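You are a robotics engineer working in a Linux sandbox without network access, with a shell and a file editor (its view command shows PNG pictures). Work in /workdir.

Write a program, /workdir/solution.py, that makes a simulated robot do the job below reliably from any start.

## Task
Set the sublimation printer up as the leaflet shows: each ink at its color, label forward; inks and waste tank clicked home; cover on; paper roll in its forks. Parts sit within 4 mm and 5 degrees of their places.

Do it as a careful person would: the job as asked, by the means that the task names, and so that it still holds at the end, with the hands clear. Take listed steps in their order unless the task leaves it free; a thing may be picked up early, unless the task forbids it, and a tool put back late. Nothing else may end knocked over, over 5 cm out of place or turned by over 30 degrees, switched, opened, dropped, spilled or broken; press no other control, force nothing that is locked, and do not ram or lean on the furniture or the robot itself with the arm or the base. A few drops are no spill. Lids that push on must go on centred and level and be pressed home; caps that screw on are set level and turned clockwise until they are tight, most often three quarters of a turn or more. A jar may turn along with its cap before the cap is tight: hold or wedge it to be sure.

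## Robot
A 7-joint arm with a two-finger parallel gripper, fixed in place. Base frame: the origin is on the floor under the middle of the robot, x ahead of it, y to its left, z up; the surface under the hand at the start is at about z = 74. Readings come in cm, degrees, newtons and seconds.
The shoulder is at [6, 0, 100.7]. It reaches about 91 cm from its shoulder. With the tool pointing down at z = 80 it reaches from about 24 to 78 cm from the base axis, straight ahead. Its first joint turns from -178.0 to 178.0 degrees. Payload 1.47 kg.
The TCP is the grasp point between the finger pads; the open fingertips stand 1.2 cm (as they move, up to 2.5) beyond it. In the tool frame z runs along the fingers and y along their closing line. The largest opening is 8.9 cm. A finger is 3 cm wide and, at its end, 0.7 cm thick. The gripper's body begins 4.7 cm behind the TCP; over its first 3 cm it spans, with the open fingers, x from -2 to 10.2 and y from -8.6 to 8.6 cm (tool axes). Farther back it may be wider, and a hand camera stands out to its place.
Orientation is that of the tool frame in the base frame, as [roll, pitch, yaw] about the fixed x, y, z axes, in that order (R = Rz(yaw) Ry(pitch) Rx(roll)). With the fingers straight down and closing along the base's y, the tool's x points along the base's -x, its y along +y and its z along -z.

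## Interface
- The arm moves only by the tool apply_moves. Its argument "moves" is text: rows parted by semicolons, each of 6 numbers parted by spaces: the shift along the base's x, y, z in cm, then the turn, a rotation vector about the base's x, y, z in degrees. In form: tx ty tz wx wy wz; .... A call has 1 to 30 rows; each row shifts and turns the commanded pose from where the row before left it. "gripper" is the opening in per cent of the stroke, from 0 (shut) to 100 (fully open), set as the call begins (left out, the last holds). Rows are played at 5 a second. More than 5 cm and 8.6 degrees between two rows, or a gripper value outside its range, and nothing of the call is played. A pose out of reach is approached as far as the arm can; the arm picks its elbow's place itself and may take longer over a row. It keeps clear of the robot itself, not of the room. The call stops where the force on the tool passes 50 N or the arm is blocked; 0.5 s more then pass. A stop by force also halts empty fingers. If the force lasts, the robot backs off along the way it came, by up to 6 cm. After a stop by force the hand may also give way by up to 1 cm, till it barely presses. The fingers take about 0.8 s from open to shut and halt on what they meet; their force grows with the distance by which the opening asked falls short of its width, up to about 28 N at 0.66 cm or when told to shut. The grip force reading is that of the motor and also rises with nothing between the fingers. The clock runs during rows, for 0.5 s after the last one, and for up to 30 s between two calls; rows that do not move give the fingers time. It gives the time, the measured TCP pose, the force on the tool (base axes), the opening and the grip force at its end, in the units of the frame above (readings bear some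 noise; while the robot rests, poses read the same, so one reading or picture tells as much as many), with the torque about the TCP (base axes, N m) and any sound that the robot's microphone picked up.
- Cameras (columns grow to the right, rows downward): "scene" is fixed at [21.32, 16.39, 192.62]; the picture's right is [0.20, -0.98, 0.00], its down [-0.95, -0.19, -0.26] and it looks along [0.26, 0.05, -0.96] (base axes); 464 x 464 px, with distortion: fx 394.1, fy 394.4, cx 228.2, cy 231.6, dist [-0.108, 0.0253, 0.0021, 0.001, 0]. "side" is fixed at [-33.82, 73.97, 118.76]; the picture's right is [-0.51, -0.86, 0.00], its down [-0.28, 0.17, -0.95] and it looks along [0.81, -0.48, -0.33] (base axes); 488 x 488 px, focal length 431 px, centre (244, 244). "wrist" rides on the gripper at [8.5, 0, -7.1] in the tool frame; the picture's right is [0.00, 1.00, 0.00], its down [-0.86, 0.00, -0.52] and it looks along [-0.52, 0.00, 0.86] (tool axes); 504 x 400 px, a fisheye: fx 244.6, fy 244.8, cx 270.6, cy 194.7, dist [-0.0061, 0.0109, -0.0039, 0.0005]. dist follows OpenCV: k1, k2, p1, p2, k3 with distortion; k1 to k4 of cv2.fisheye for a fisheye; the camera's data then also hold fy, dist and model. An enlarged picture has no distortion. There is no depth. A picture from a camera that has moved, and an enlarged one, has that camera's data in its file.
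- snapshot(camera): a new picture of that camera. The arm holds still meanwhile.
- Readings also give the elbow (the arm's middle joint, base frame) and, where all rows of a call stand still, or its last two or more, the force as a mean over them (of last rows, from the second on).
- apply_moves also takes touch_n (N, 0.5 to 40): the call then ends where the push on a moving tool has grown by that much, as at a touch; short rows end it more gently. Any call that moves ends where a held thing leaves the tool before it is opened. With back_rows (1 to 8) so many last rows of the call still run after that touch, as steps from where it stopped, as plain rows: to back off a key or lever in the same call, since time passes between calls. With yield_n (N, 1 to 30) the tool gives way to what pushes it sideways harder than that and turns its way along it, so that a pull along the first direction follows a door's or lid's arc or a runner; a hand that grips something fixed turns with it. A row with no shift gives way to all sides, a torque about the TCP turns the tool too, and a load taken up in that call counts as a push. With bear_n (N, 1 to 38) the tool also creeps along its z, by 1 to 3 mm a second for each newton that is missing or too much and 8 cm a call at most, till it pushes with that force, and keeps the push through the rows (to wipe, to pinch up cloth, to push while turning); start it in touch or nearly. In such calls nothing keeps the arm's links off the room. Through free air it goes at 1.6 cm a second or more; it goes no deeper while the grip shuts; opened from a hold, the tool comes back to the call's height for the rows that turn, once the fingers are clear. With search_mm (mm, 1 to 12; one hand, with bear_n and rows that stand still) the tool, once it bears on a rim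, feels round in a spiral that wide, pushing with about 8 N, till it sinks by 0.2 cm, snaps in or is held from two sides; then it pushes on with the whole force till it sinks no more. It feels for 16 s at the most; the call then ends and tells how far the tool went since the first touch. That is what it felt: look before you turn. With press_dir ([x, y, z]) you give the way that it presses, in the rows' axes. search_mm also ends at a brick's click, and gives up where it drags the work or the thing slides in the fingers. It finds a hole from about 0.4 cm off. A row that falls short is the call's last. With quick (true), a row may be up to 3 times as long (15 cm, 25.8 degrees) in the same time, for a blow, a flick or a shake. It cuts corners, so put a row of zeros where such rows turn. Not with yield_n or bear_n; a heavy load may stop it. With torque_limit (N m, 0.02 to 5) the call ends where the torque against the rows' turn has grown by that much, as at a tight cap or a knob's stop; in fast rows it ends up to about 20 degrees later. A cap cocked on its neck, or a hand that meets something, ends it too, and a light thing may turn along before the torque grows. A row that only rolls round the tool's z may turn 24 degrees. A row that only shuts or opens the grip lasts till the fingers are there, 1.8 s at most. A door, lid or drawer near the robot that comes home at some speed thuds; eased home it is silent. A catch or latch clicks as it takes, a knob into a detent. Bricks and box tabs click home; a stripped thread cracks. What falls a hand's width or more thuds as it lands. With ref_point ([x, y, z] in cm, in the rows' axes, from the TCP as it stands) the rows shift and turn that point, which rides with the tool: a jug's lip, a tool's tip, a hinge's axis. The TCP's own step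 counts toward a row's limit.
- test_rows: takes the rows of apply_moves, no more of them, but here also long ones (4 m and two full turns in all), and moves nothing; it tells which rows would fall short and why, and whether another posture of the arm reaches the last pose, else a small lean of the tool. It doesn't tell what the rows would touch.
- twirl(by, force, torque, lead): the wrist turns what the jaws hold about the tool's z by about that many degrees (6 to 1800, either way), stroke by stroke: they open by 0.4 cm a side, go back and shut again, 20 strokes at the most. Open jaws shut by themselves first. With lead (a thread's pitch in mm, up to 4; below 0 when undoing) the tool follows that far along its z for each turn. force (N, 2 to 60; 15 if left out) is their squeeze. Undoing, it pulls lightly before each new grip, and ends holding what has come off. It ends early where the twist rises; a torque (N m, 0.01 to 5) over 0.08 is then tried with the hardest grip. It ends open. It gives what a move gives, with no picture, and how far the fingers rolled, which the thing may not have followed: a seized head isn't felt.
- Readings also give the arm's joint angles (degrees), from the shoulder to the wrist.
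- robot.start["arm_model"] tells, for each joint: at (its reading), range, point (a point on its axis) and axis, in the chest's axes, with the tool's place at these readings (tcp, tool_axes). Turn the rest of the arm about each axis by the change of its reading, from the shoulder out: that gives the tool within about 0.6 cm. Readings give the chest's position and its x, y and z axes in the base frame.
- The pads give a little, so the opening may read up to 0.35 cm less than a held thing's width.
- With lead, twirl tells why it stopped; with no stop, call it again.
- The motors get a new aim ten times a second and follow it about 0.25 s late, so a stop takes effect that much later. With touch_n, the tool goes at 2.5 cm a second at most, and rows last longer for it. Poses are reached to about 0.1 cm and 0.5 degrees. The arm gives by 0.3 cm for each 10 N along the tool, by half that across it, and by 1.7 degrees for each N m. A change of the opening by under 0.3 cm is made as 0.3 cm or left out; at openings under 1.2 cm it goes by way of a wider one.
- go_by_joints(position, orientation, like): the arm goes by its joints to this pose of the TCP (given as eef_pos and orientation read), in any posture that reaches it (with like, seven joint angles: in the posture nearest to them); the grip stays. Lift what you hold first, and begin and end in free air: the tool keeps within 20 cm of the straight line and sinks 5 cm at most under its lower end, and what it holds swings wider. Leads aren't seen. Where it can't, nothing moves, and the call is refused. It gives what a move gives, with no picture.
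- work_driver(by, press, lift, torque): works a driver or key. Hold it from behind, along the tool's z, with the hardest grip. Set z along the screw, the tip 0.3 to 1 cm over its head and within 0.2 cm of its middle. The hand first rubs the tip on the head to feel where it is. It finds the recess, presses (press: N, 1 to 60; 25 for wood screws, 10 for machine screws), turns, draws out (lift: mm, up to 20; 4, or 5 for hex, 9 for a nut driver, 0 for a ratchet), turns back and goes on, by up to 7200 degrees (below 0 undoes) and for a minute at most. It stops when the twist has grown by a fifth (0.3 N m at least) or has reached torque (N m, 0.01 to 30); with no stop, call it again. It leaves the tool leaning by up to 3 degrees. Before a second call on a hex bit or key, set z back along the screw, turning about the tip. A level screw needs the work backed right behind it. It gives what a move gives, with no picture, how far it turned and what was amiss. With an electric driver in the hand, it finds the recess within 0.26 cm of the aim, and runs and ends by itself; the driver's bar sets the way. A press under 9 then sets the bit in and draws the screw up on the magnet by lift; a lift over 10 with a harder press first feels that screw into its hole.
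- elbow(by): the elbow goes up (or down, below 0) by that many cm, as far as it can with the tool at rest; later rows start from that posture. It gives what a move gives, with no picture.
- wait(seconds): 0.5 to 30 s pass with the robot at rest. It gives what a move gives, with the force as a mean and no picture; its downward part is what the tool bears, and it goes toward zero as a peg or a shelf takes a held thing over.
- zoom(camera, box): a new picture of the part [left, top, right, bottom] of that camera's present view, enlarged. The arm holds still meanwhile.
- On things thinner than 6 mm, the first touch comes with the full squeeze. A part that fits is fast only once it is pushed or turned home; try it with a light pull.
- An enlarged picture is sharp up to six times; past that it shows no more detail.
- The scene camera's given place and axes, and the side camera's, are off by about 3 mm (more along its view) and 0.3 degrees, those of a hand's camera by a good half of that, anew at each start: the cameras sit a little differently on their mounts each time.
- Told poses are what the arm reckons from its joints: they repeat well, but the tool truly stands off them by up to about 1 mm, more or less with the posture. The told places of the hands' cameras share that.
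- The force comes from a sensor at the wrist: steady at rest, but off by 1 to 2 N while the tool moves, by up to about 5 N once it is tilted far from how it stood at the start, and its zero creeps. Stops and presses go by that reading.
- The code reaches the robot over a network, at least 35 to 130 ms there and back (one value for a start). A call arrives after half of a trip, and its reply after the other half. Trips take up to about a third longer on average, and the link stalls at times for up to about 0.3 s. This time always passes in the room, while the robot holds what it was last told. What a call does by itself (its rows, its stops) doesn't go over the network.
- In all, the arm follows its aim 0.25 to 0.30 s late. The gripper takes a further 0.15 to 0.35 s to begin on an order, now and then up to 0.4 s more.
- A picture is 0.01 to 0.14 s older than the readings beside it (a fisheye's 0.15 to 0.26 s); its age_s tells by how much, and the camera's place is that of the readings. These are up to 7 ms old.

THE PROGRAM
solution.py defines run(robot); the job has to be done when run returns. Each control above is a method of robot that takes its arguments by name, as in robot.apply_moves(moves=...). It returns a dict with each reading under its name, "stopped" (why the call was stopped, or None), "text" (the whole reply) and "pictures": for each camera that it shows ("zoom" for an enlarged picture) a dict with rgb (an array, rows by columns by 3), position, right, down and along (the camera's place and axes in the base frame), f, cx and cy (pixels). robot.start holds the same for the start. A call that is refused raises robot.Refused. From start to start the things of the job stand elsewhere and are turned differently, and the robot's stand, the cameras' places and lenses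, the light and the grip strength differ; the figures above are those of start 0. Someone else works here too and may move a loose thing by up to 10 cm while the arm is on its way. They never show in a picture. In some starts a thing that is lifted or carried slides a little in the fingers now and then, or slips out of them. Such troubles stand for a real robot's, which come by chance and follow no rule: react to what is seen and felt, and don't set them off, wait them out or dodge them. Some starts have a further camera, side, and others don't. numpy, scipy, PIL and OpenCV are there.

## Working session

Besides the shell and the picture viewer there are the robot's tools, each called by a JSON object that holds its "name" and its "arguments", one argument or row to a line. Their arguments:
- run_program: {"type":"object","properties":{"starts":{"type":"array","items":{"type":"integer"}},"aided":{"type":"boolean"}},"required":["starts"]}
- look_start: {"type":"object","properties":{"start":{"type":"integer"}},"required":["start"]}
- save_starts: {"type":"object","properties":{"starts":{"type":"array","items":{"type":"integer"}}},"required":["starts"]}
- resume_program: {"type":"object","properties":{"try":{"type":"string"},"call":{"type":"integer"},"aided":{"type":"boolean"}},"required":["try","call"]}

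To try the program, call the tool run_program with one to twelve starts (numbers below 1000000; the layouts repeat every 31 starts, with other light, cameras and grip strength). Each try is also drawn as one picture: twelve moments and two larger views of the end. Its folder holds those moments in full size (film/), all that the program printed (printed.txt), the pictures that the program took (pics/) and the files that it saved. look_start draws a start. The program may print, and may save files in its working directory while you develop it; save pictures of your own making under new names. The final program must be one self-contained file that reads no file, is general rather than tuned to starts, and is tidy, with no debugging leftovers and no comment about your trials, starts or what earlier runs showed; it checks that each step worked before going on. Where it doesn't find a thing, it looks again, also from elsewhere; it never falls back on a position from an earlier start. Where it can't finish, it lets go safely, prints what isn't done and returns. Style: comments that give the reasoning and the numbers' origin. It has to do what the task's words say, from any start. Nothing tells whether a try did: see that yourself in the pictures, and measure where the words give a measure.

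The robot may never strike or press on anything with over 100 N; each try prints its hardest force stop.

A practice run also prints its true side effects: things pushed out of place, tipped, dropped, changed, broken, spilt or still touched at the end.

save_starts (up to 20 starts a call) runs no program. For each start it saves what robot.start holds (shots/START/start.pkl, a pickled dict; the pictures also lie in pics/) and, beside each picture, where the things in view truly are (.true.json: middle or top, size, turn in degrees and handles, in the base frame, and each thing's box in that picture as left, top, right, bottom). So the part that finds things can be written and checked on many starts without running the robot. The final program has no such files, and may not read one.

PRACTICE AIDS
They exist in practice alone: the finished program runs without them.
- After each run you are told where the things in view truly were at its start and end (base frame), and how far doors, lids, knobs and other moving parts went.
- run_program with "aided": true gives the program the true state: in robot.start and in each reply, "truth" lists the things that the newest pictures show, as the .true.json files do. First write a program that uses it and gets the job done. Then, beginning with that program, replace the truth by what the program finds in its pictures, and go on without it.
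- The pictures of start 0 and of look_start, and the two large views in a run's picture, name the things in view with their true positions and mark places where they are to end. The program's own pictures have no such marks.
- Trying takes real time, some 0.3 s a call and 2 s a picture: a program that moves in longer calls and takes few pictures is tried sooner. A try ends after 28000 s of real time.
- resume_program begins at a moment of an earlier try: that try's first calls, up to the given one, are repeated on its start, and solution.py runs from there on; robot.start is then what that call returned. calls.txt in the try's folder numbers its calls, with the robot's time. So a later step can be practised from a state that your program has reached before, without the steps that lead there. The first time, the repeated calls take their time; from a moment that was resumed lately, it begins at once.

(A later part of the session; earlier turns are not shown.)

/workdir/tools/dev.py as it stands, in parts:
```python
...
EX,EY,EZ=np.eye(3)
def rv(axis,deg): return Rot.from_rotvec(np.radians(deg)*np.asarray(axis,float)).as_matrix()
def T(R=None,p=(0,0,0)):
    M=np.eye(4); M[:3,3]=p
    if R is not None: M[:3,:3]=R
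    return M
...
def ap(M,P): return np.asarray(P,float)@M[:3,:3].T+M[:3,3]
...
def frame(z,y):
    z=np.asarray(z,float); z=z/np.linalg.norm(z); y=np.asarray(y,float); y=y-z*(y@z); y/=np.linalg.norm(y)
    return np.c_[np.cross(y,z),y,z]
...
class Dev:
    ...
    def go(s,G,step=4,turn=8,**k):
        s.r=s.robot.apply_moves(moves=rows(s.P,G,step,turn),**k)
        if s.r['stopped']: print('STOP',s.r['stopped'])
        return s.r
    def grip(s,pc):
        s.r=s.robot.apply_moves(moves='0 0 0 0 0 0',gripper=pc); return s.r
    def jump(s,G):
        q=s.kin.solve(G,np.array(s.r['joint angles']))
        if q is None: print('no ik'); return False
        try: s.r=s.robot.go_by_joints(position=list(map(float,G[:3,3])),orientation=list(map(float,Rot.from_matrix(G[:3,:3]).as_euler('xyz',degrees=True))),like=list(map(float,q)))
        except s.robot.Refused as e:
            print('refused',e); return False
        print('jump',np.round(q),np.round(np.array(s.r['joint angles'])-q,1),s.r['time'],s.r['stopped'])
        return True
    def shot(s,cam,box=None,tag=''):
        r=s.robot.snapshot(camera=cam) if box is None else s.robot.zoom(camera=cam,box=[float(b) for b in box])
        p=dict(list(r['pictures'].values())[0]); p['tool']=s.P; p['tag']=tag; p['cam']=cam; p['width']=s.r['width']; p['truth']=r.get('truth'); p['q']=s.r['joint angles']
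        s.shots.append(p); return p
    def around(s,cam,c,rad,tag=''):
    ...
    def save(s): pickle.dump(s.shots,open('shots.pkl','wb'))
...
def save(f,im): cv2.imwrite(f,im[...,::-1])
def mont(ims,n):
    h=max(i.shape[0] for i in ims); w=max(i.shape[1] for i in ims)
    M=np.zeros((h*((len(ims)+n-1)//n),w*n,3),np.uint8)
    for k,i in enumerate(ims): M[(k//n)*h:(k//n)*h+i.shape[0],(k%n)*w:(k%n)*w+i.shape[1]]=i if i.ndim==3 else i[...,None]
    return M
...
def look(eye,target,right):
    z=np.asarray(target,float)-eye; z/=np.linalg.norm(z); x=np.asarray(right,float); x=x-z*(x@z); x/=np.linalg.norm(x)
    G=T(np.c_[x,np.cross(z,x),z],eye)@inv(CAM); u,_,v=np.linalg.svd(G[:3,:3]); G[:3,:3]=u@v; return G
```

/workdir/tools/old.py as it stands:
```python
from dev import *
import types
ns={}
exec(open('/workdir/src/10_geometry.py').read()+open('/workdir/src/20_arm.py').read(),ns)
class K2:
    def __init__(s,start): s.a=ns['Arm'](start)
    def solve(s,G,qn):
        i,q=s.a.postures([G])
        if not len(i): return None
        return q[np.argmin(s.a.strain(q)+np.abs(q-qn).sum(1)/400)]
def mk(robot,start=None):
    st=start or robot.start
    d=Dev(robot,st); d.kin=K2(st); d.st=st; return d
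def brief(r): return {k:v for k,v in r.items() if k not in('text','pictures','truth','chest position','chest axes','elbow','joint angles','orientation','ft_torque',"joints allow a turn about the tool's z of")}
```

{"name": "run_program", "arguments": {
  "starts": [1]
}}

```text
start 1: the program ran to its end; ended at 79 s after 65 calls; force stops 0; side effects: none; picture: runs/008_start1/film.png
truly, at the start (base frame, cm): ink bay cover middle [40.6, 50.4, 76.9], turned 137.0 degrees; transfer paper roll middle [72.8, -7.6, 77.7], turned 72.0 degrees; waste ink tank middle [54.0, -3.3, 76.9], turned -88.0 degrees; black ink cartridge middle [23.1, 41.7, 75.1], turned -28.0 degrees; cyan ink cartridge middle [21.9, 29.0, 75.1], turned 173.0 degrees; magenta ink cartridge middle [35.9, 39.9, 75.1], turned -13.0 degrees; yellow ink cartridge middle [30.6, 19.6, 75.1], turned -37.0 degrees; roll cradle middle [72.8, -7.6, 75.1], turned -18.0 degrees; sublimation printer middle [54.7, 20.7, 81.8], turned -45.0 degrees
truly, at the end (base frame, cm): ink bay cover middle [40.6, 50.4, 76.9], turned 137.0 degrees; transfer paper roll middle [72.8, -7.6, 77.7], turned 72.0 degrees; waste ink tank middle [59.8, 8.2, 84.4], turned -45.0 degrees; black ink cartridge middle [41.3, 26.8, 86.6], turned -45.0 degrees; cyan ink cartridge middle [21.9, 29.0, 75.1], turned 173.0 degrees; magenta ink cartridge middle [35.9, 39.9, 75.1], turned -13.0 degrees; yellow ink cartridge middle [30.6, 19.6, 75.1], turned -37.0 degrees; sublimation printer middle [54.7, 20.7, 81.8], turned -45.0 degrees; roll cradle middle [72.8, -7.6, 75.1], turned -18.0 degrees; leaflet middle [78.9, 45.7, 97.3], turned -45.0 degrees
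ist_force': [-0.6, -0.7, 4.5], 'width': 0.0, 'grasp_force': 21.9}
{'stopped': None, 'time': 40.2, 'eef_pos': [41.29, 26.83, 92.71], 'wrist_force': [-0.5, -0.6, 5.6], 'width': 0.0, 'grasp_force': 21.8}
{'stopped': None, 'time': 41.2, 'eef_pos': [41.32, 26.85, 92.68], 'wrist_force': [-1.6, -1.4, 7.5], 'width': 0.0, 'grasp_force': 21.9}
{'stopped': None, 'time': 42.2, 'eef_pos': [41.33, 26.83, 92.65], 'wrist_force': [-1.3, -1.3, 8.9], 'width': 0.0, 'grasp_force': 21.7}
{'stopped': None, 'time': 43.3, 'eef_pos': [41.33, 26.83, 92.63], 'wrist_force': [-2.0, -2.3, 11.0], 'width': 0.0, 'grasp_force': 22.0}
{'stopped': None, 'time': 44.3, 'eef_pos': [41.36, 26.82, 92.6], 'wrist_force': [-4.0, -3.5, 13.5], 'width': 0.0, 'grasp_force': 22.1}
{'stopped': None, 'time': 45.3, 'eef_pos': [41.34, 26.82, 92.59], 'wrist_force': [-3.0, -3.2, 14.4], 'width': 0.0, 'grasp_force': 21.7}
{'stopped': None, 'time': 46.3, 'eef_pos': [41.35, 26.82, 92.57], 'wrist_force': [-3.6, -3.8, 16.5], 'width': 0.0, 'grasp_force': 21.5}
{'stopped': None, 'time': 47.3, 'eef_pos': [41.36, 26.81, 92.54], 'wrist_force': [-4.4, -3.9, 18.2], 'width': 0.0, 'grasp_force': 21.8}
jump [ -5.   1.   2. 109.   0.  70.  84.] [ 15.2   0.1 -15.2  -0.1   0.2  -0.   -0.1] 53.8 None
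  err [-0.04 -0.06  0.03]
  err [-0.02  0.07 -0.08]
{'stopped': None, 'time': 62.6, 'eef_pos': [54.01, -3.36, 80.83], 'wrist_force': [0.0, 0.2, 0.1], 'width': 3.59, 'grasp_force': 0.1}
{'stopped': None, 'time': 64.0, 'eef_pos': [54.02, -3.35, 80.85], 'wrist_force': [0.3, 0.0, 0.1], 'mean force': [-0.09, -0.01, 0.1], 'width': 1.4, 'grasp_force': 27.7}
jump [ 6. 13.  3. 93. -1. 74. 54.] [ 0.3  0.1 -0.2 -0.2  0.   0.2  0.2] 67.3 None
  err [ 0.038 -0.054 -0.01 ]
  err [-0.042  0.046  0.05 ]
STOP stopped in row 11: the force on the tool changed by as much as was asked; the commanded pose now lies on the row's line, as far along as the tool got
{'stopped': "stopped in row 11: the force on the tool changed by as much as was asked; the commanded pose now lies on the row's line, as far along as the tool got", 'time': 73.4, 'eef_pos': [59.86, 8.2, 88.49], 'wrist_force': [-0.5, -0.7, 0.8], 'width': 1.4, 'grasp_force': 27.5, 'stopped in row 11': "the force on the tool changed by as much as was asked; the commanded pose now lies on the row's line, as far along as the tool got"}
{'stopped': None, 'time': 75.6, 'eef_pos': [59.87, 8.15, 88.37], 'wrist_force': [-12.6, -3.7, 23.8], 'width': 1.4, 'grasp_force': 28.0, 'heard': 'snap'}
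63.40463662147522
```

```bash
cd /workdir; head -32 runs/008_start1/printed.txt | cut -c1-330; cat > /tmp/v.py <<'E'
import sys; sys.path.insert(0,'/workdir/tools')
from dev import *
S=pickle.load(open('runs/008_start1/shots.pkl','rb'))
print([p['tag'] for p in S])
save('/tmp/a.png',mont([cv2.resize(np.clip(p['rgb']*1.4,0,255).astype(np.uint8),None,fx=.85,fy=.85,interpolation=cv2.INTER_AREA) for p in S if p['tag']!='raw'],4))
E
python3 /tmp/v.py
```

```text
jump [ 91.  10.  -2. 108. -38.  88. 128.] [-2.2  0.   2.5 -0.1 -0.2  0.5  0.2] 3.7 None
  err [-0.005 -0.09   0.061]
  err [-0.015  0.05  -0.019]
{'stopped': None, 'time': 12.1, 'eef_pos': [21.33, 42.65, 77.0], 'wrist_force': [0.0, 0.1, -0.3], 'width': 7.1, 'grasp_force': 0.0}
  err [ 0.015 -0.01   0.021]
  err [ 0.005 -0.     0.011]
{'stopped': None, 'time': 16.1, 'eef_pos': [21.28, 42.67, 77.0], 'wrist_force': [-0.3, -0.2, -0.1], 'mean force': [-0.31, -0.15, 0.01], 'width': 4.99, 'grasp_force': 27.7}
{'stopped': None, 'time': 17.9, 'eef_pos': [21.23, 42.58, 98.88], 'wrist_force': [-0.1, 0.2, -0.8], 'width': 4.99, 'grasp_force': 27.5}
jump [ 13.   8.   3. 106.  38.  91.  52.] [-0.3 -0.1  0.3  0.1 -0.1 -0.2 -0.1] 20.6 None
  err [-0.024 -0.002 -0.047]
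  err [-0.034  0.008 -0.037]
STOP stopped in row 7: the force on the tool changed by as much as was asked; the commanded pose now lies on the row's line, as far along as the tool got
{'stopped': "stopped in row 7: the force on the tool changed by as much as was asked; the commanded pose now lies on the row's line, as far along as the tool got", 'time': 26.4, 'eef_pos': [42.58, 25.48, 89.1], 'wrist_force': [1.1, 0.4, -5.9], 'width': 4.99, 'grasp_force': 27.9, 'stopped in row 7': "the force on the tool changed
{'stopped': None, 'time': 28.2, 'eef_pos': [42.58, 25.49, 89.15], 'wrist_force': [0.0, -0.1, -0.2], 'mean force': [-0.08, -0.24, -0.27], 'width': 6.59, 'grasp_force': 0.0}
jump [ 37.  -5.   0. 122.   0.  64.  -8.] [-2.1 -0.1  2.2  0.2 -0.1 -0.1 -0.2] 31.5 None
STOP stopped in row 4: the force on the tool changed by as much as was asked; the commanded pose now lies on the row's line, as far along as the tool got
{'stopped': "stopped in row 4: the force on the tool changed by as much as was asked; the commanded pose now lies on the row's line, as far along as the tool got", 'time': 35.2, 'eef_pos': [41.23, 26.78, 93.02], 'wrist_force': [-0.1, 0.1, 0.2], 'width': 0.0, 'grasp_force': 22.8, 'stopped in row 4': "the force on the tool changed
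{'stopped': None, 'time': 36.2, 'eef_pos': [41.26, 26.79, 92.9], 'wrist_force': [-0.2, -0.1, 0.2], 'width': 0.0, 'grasp_force': 22.6}
{'stopped': None, 'time': 37.2, 'eef_pos': [41.28, 26.81, 92.88], 'wrist_force': [-0.2, -0.3, 2.3], 'width': 0.0, 'grasp_force': 21.6}
{'stopped': None, 'time': 38.2, 'eef_pos': [41.3, 26.81, 92.87], 'wrist_force': [-0.8, -0.6, 4.3], 'width': 0.0, 'grasp_force': 21.5}
{'stopped': None, 'time': 39.2, 'eef_pos': [41.3, 26.8, 92.8], 'wrist_force': [-0.6, -0.7, 4.5], 'width': 0.0, 'grasp_force': 21.9}
{'stopped': None, 'time': 40.2, 'eef_pos': [41.29, 26.83, 92.71], 'wrist_force': [-0.5, -0.6, 5.6], 'width': 0.0, 'grasp_force': 21.8}
{'stopped': None, 'time': 41.2, 'eef_pos': [41.32, 26.85, 92.68], 'wrist_force': [-1.6, -1.4, 7.5], 'width': 0.0, 'grasp_force': 21.9}
{'stopped': None, 'time': 42.2, 'eef_pos': [41.33, 26.83, 92.65], 'wrist_force': [-1.3, -1.3, 8.9], 'width': 0.0, 'grasp_force': 21.7}
{'stopped': None, 'time': 43.3, 'eef_pos': [41.33, 26.83, 92.63], 'wrist_force': [-2.0, -2.3, 11.0], 'width': 0.0, 'grasp_force': 22.0}
{'stopped': None, 'time': 44.3, 'eef_pos': [41.36, 26.82, 92.6], 'wrist_force': [-4.0, -3.5, 13.5], 'width': 0.0, 'grasp_force': 22.1}
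{'stopped': None, 'time': 45.3, 'eef_pos': [41.34, 26.82, 92.59], 'wrist_force': [-3.0, -3.2, 14.4], 'width': 0.0, 'grasp_force': 21.7}
{'stopped': None, 'time': 46.3, 'eef_pos': [41.35, 26.82, 92.57], 'wrist_force': [-3.6, -3.8, 16.5], 'width': 0.0, 'grasp_force': 21.5}
{'stopped': None, 'time': 47.3, 'eef_pos': [41.36, 26.81, 92.54], 'wrist_force': [-4.4, -3.9, 18.2], 'width': 0.0, 'grasp_force': 21.8}
jump [ -5.   1.   2. 109.   0.  70.  84.] [ 15.2   0.1 -15.2  -0.1   0.2  -0.   -0.1] 53.8 None
  err [-0.04 -0.06  0.03]
  err [-0.02  0.07 -0.08]
['hover', 'at', 'pre', 'raw', 'side', 'side', 'top', 'side', 'top', 'tank', 'pre', 'side', 'post']
```

View /tmp/a.png

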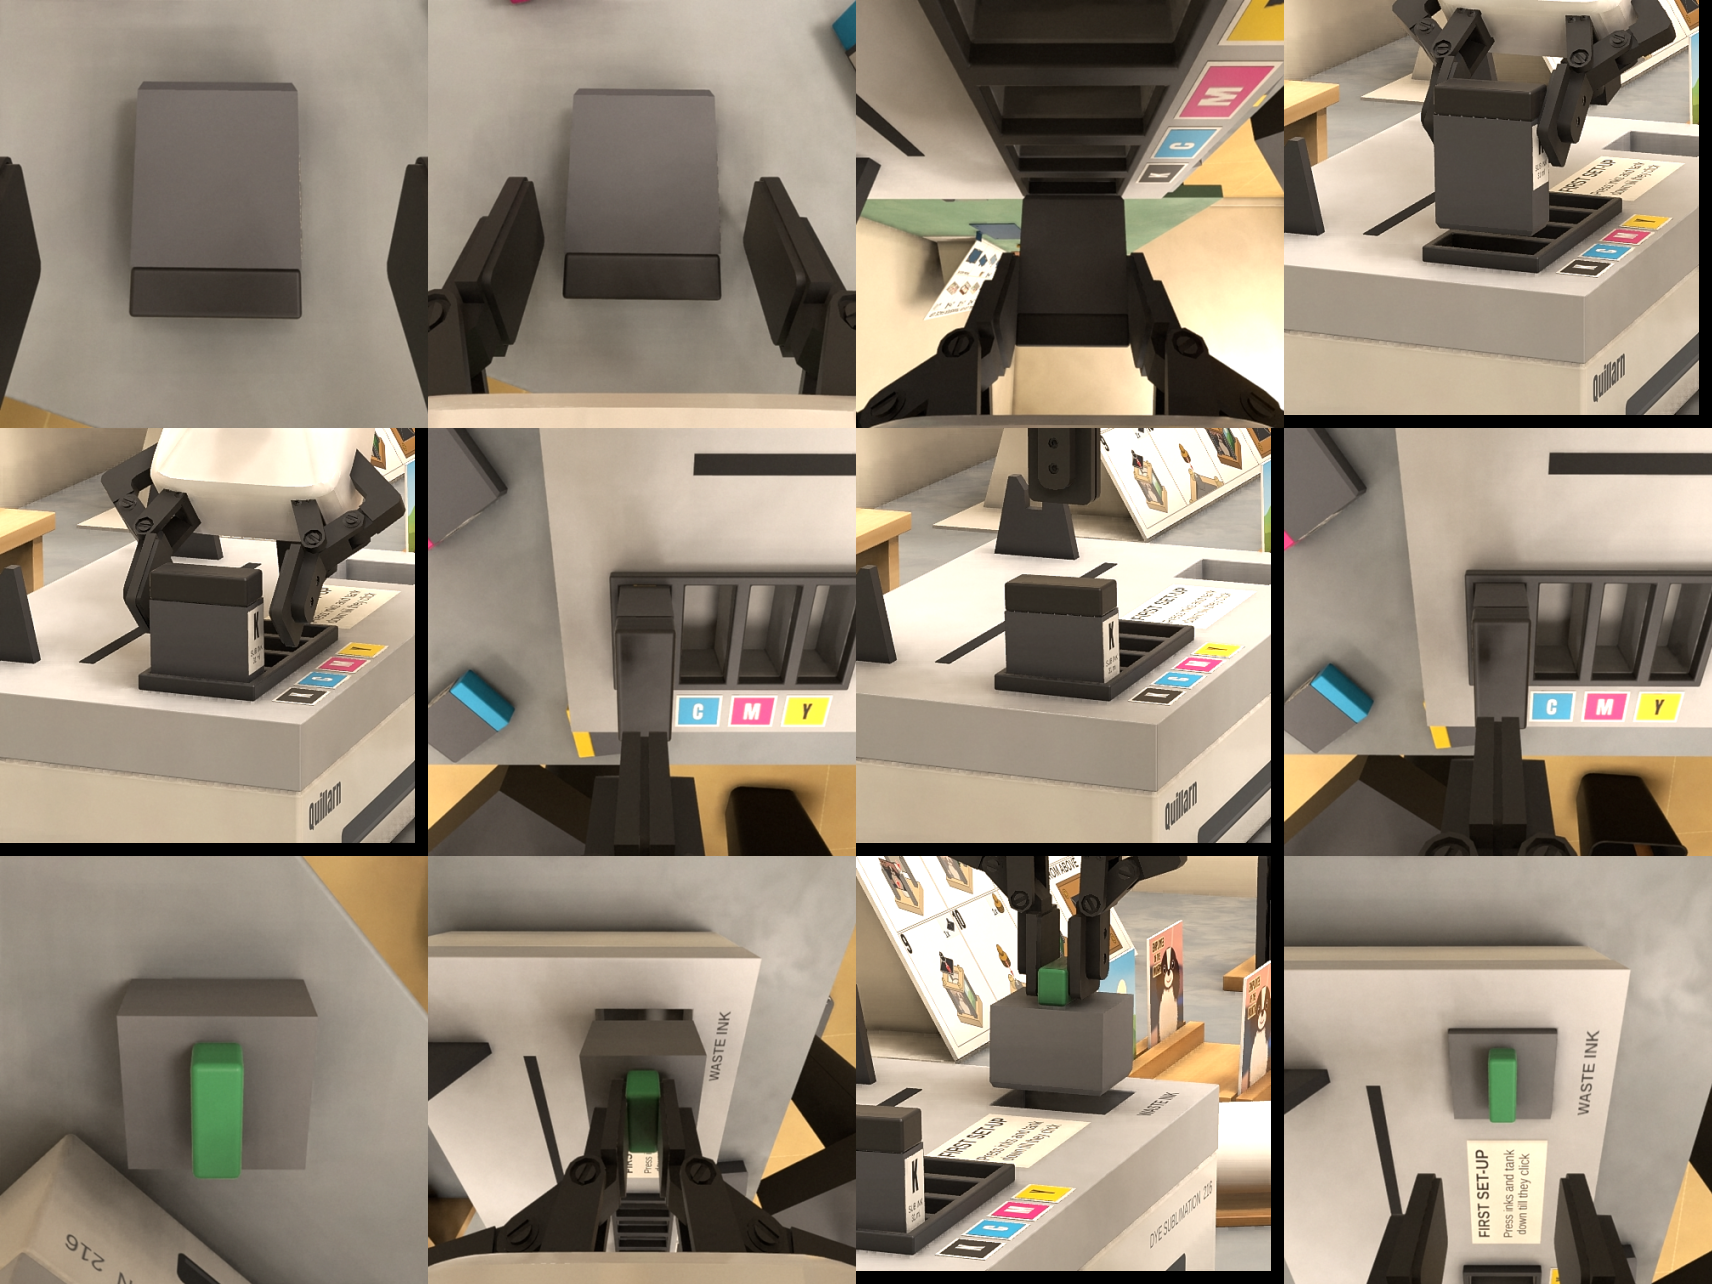

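```bash
cd /workdir; cat > solution.py <<'E'
import sys; sys.path.insert(0,'/workdir/tools')
from old import *
def run(robot):
    st=pickle.load(open('/workdir/shots/1/start.pkl','rb'))
    robot.start.update({k:v for k,v in robot.apply_moves(moves='0 0 5 0 0 0').items()})
    d=mk(robot,st)
    Pr=T(rv(EZ,-45),[54.66,20.72,74])
    def up(G,h): return T(G[:3,:3],G[:3,3]+EZ*h)
    def b(r): return {k:v for k,v in brief(r).items() if not k.startswith('stopped ') and k!='stopped'}
    S=Pr@T(None,[-13.8,-5.2,11.4])
    P=T(frame(-EZ,Pr[:3,0]),ap(S,[0,0,12])); d.jump(P); d.grip(0); d.go(up(P,-3.5))
    print(b(d.go(up(P,-8),step=.5,touch_n=3)))
    for k in range(14):
        d.r=robot.apply_moves(moves='0 0 -0.2 0 0 0;0 0 0 0 0 0'); print(b(d.r))
        if abs(d.r['wrist_force'][2])>38 or 'heard' in d.r['text']: break
    d.go(up(P,5)); d.grip(100)
    # cover
    K=T(rv(EZ,137),[40.6,50.4,74]); G=T(frame(-EZ,-EY),[0,0,4.7+2.45]); A=K@G
    if d.kin.solve(up(A,20),np.zeros(7)) is None: print('x')
    for o in (T(rv(EZ,90)),T(rv(EZ,40)),T()):
        V=K@o@T(frame(-EZ,-EY),[-3,0,14]); d.jump(up(V,12)); d.go(V); d.around('wrist',ap(K,[0,0,3]),8.5,'cover'); d.go(up(V,12))
    d.grip(40); d.go(up(A,2))
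    print(b(d.go(A,touch_n=6))); print(b(d.grip(0))); d.go(up(A,22))
    S=Pr@T(None,[-9.3,-5.2,10.6]); d.jump(up(S@G,14)); d.go(up(S@G,6)); d.around('wrist',ap(S,[0,0,4]),10,'pre'); d.go(up(S@G,2),step=.5,touch_n=4); d.around('wrist',ap(S,[0,0,2]),10,'pre'); d.around('side',ap(S,[0,0,2]),10,'side')
    print(b(d.go(up(S@G,-1),step=.5,touch_n=5)))
    d.grip(40); d.go(up(S@G,8));  d.around('wrist',ap(S,[0,0,2]),9,'post');d.around('side',ap(S,[0,0,2]),10,'side')
    d.go(up(S@G,14)); d.grip(100)
    K=T(rv(EZ,72),[72.8,-7.6,77.7]); G=T(frame(-EZ,-EY),[0,0,.9]); A=K@G
    d.jump(up(A,24)); d.go(up(A,12)); d.shot('wrist',[100,10,440,350],'roll'); d.grip(80); d.go(up(A,4));print(b(d.go(A,touch_n=6))); d.shot('wrist',[100,10,440,350],'roll');print(b(d.grip(0))); d.go(up(A,22));print(d.grip(0)['text'])
    d.around('scene',ap(K,[0,0,-3]),11,'cradle')
    S=Pr@T(None,[0,7.2,14.1]); d.jump(up(S@G,12)); d.go(up(S@G,3.5)); d.shot('wrist',[100,10,440,350],'roll'); d.around('side',ap(S,[0,0,2]),16,'side')
    print(b(d.go(up(S@G,-1),step=.5,touch_n=5)))
    d.grip(80); d.go(up(S@G,12)); d.shot('wrist',[100,10,440,350],'roll')
    V=look(ap(Pr,[0,-6,38]),ap(Pr,[0,7,14]),-Pr[:3,0]); d.jump(V); d.shot('wrist',[100,10,440,350],'roll'); d.around('wrist',ap(S,[12,0,0]),4,'end'); d.around('wrist',ap(S,[-12,0,0]),4,'end')
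    V=look(ap(K,[-14,-8,18]),ap(K,[0,0,-3]),np.cross(EZ,K[:3,:3]@[14,8,0])); d.jump(up(V,12)); d.go(V); d.around('wrist',ap(K,[0,0,-3]),10,'cradle')
    d.save()
E
```

```text
(no output)
```

{"name": "resume_program", "arguments": {
  "try": "runs/008_start1",
  "call": 64
}}

```text
start 1: the program ran to its end; ended at 173 s after 73 calls; force stops 0; side effects: none; picture: runs/009_start1/film.png
truly, at the start (base frame, cm): ink bay cover middle [40.6, 50.4, 76.9], turned 137.0 degrees; transfer paper roll middle [72.8, -7.6, 77.7], turned 72.0 degrees; waste ink tank middle [54.0, -3.3, 76.9], turned -88.0 degrees; black ink cartridge middle [23.1, 41.7, 75.1], turned -28.0 degrees; cyan ink cartridge middle [21.9, 29.0, 75.1], turned 173.0 degrees; magenta ink cartridge middle [35.9, 39.9, 75.1], turned -13.0 degrees; yellow ink cartridge middle [30.6, 19.6, 75.1], turned -37.0 degrees; roll cradle middle [72.8, -7.6, 75.1], turned -18.0 degrees; sublimation printer middle [54.7, 20.7, 81.8], turned -45.0 degrees
truly, at the end (base frame, cm): ink bay cover middle [44.4, 23.6, 87.7], turned -45.0 degrees; transfer paper roll middle [59.7, 25.9, 88.2], turned -45.0 degrees; waste ink tank middle [59.8, 8.2, 84.4], turned -45.0 degrees; black ink cartridge middle [41.3, 26.8, 85.1], turned -45.0 degrees; cyan ink cartridge middle [21.9, 29.0, 75.1], turned 173.0 degrees; magenta ink cartridge middle [35.9, 39.9, 75.1], turned -13.0 degrees; yellow ink cartridge middle [30.6, 19.6, 75.1], turned -37.0 degrees; roll cradle middle [72.7, -7.6, 75.1], turned -18.0 degrees; dog picture pane middle [92.0, -21.7, 79.1], turned -45.0 degrees; diffuser tube middle [89.0, -31.2, 77.5], turned -135.0 degrees; hills picture pane middle [98.5,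 -15.2, 79.1], turned -45.0 degrees; pane rack middle [99.2, -22.4, 75.1], turned -45.0 degrees; hills picture pane middle [99.9, -29.6, 79.1], turned -45.0 degrees; battery tea light middle [94.6, -38.3, 76.0], turned -135.0 degrees; dog picture pane middle [106.4, -23.1, 79.1], turned -45.0 degrees; sublimation printer middle [54.7, 20.7, 81.8], turned -45.0 degrees
'width': 0.0, 'grasp_force': 21.9}
{'time': 95.8, 'eef_pos': [41.24, 26.86, 91.35], 'wrist_force': [-5.9, -4.7, 15.3], 'width': 0.0, 'grasp_force': 22.0}
{'time': 96.8, 'eef_pos': [41.23, 26.86, 91.16], 'wrist_force': [-5.7, -4.4, 15.7], 'width': 0.0, 'grasp_force': 21.3}
{'time': 97.8, 'eef_pos': [41.22, 26.86, 91.03], 'wrist_force': [-6.0, -4.1, 16.5], 'width': 0.0, 'grasp_force': 21.7, 'heard': 'snap'}
jump [  39.   39.   28.   60.  -17.   84. -164.] [ 0.8 -0.5 -1.7  0.4  1.2 -0.5 -0.4] 104.7 None
jump [  50.   32.    5.   67.   -3.   81. -122.] [-0.7  0.4  1.4 -0.5 -0.9  0.4  0.6] 110.4 None
jump [ 50.  27.   4.  75.  -2.  78. -83.] [ 0.7 -0.  -0.8  0.1  0.3 -0.1  0. ] 114.8 None
{'time': 122.3, 'eef_pos': [40.64, 50.3, 81.08], 'wrist_force': [0.3, 0.2, 0.2], 'width': 3.55, 'grasp_force': 0.0}
{'time': 123.7, 'eef_pos': [40.62, 50.3, 81.1], 'wrist_force': [0.2, 0.2, 0.2], 'mean force': [0.08, 0.14, 0.28], 'width': 1.29, 'grasp_force': 28.2}
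jump [ 30.  -6.   1. 108.   0.  77.  76.] [ 4.3  0.  -4.  -0.1 -0.6  0.3  0.4] 129.5 None
STOP stopped in row 7: the force on the tool changed by as much as was asked; the commanded pose now lies on the row's line, as far along as the tool got
{'time': 135.1, 'eef_pos': [44.4, 23.61, 91.91], 'wrist_force': [0.1, -0.2, 0.9], 'width': 1.29, 'grasp_force': 28.1}
no ik
{'time': 149.8, 'eef_pos': [72.82, -7.61, 78.52], 'wrist_force': [-0.2, 0.2, 0.2], 'width': 7.1, 'grasp_force': 0.1}
{'time': 151.9, 'eef_pos': [72.83, -7.6, 78.6], 'wrist_force': [-0.4, 0.1, 0.2], 'mean force': [-0.26, 0.14, 0.29], 'width': 4.95, 'grasp_force': 27.5}
time: 154.6
eef_pos: [72.76, -7.6, 100.63]
orientation: [179.8, 0.0, 71.9]
wrist_force: [0.0, 0.0, -4.0]
mean force: [-0.01, 0.12, -3.88]
ft_torque: [0.0, 0.0, 0.0]
width: 4.95
grasp_force: 27.5
joint angles: [-4.4, 49.8, -5.6, 37.1, 4.2, 93.0, -79.7]
elbow: [31.59, -2.48, 115.6]
joints allow a turn about the tool's z of: [260.0, -100.0]
chest position: [0.01, -0.02, 100.69]
chest axes: [[1.0, 0.0, -0.0001], [0.0, 1.0, 0.0], [0.0001, 0.0, 1.0]]
jump [23. 25.  4. 77. -1. 78. 72.] [ 1.6 -0.2 -2.2  0.2  1.  -0.2 -0.7] 158.5 None
STOP stopped in row 10: the force on the tool changed by as much as was asked; the commanded pose now lies on the row's line, as far along as the tool got
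{'time': 163.3, 'eef_pos': [59.73, 25.87, 89.11], 'wrist_force': [-1.1, -0.7, -2.1], 'width': 4.95, 'grasp_force': 27.8}
jump [ 28.  16.  -4.  83.   0.  83. 159.] [ 1.8  0.  -2.4 -0.2  0.7  0.3 -0.4] 168.8 None
no ik
```

```bash
cd /workdir; head -14 runs/009_start1/printed.txt | cut -c1-130; cat > /tmp/v.py <<'E'
import sys; sys.path.insert(0,'/workdir/tools')
from dev import *
S=pickle.load(open('runs/009_start1/shots.pkl','rb'))
print([p['tag'] for p in S])
save('/tmp/a.png',mont([cv2.resize(np.clip(p['rgb']*1.3,0,255).astype(np.uint8),None,fx=.8,fy=.8,interpolation=cv2.INTER_AREA) for i,p in enumerate(S) if i not in(1,17)],4))
E
python3 /tmp/v.py
```

```text
jump [ 37.  -5.   0. 122.   0.  64.  -8.] [-0.6 -0.5  0.6  0.5  0.  -0.5 -0.4] 81.9 None
STOP stopped in row 5: the force on the tool changed by as much as was asked; the commanded pose now lies on the row's line, as fa
{'time': 85.7, 'eef_pos': [41.23, 26.86, 92.56], 'wrist_force': [-0.8, -0.2, 1.2], 'width': 0.0, 'grasp_force': 22.0}
{'time': 86.7, 'eef_pos': [41.23, 26.87, 92.56], 'wrist_force': [-1.1, -0.6, 4.3], 'width': 0.0, 'grasp_force': 22.3}
{'time': 87.7, 'eef_pos': [41.23, 26.87, 92.55], 'wrist_force': [-2.5, -1.5, 7.7], 'width': 0.0, 'grasp_force': 22.1}
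{'time': 88.8, 'eef_pos': [41.24, 26.88, 92.55], 'wrist_force': [-3.9, -3.0, 11.3], 'width': 0.0, 'grasp_force': 21.7}
{'time': 89.8, 'eef_pos': [41.24, 26.87, 92.55], 'wrist_force': [-3.3, -2.9, 14.1], 'width': 0.0, 'grasp_force': 22.5}
{'time': 90.8, 'eef_pos': [41.25, 26.88, 92.54], 'wrist_force': [-6.5, -5.1, 18.4], 'width': 0.0, 'grasp_force': 21.7}
{'time': 91.8, 'eef_pos': [41.25, 26.87, 92.52], 'wrist_force': [-6.0, -5.2, 21.2], 'width': 0.0, 'grasp_force': 21.6}
{'time': 92.8, 'eef_pos': [41.26, 26.89, 92.46], 'wrist_force': [-6.9, -5.8, 23.5], 'width': 0.0, 'grasp_force': 21.6}
{'time': 93.8, 'eef_pos': [41.22, 26.89, 91.75], 'wrist_force': [-4.6, -3.2, 15.0], 'width': 0.0, 'grasp_force': 22.2}
{'time': 94.8, 'eef_pos': [41.24, 26.87, 91.62], 'wrist_force': [-5.3, -4.5, 16.3], 'width': 0.0, 'grasp_force': 21.9}
{'time': 95.8, 'eef_pos': [41.24, 26.86, 91.35], 'wrist_force': [-5.9, -4.7, 15.3], 'width': 0.0, 'grasp_force': 22.0}
{'time': 96.8, 'eef_pos': [41.23, 26.86, 91.16], 'wrist_force': [-5.7, -4.4, 15.7], 'width': 0.0, 'grasp_force': 21.3}
['cover', 'cover', 'cover', 'pre', 'pre', 'side', 'post', 'side', 'roll', 'roll', 'cradle', 'roll', 'side', 'roll', 'roll', 'end', 'end', 'cradle']
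```

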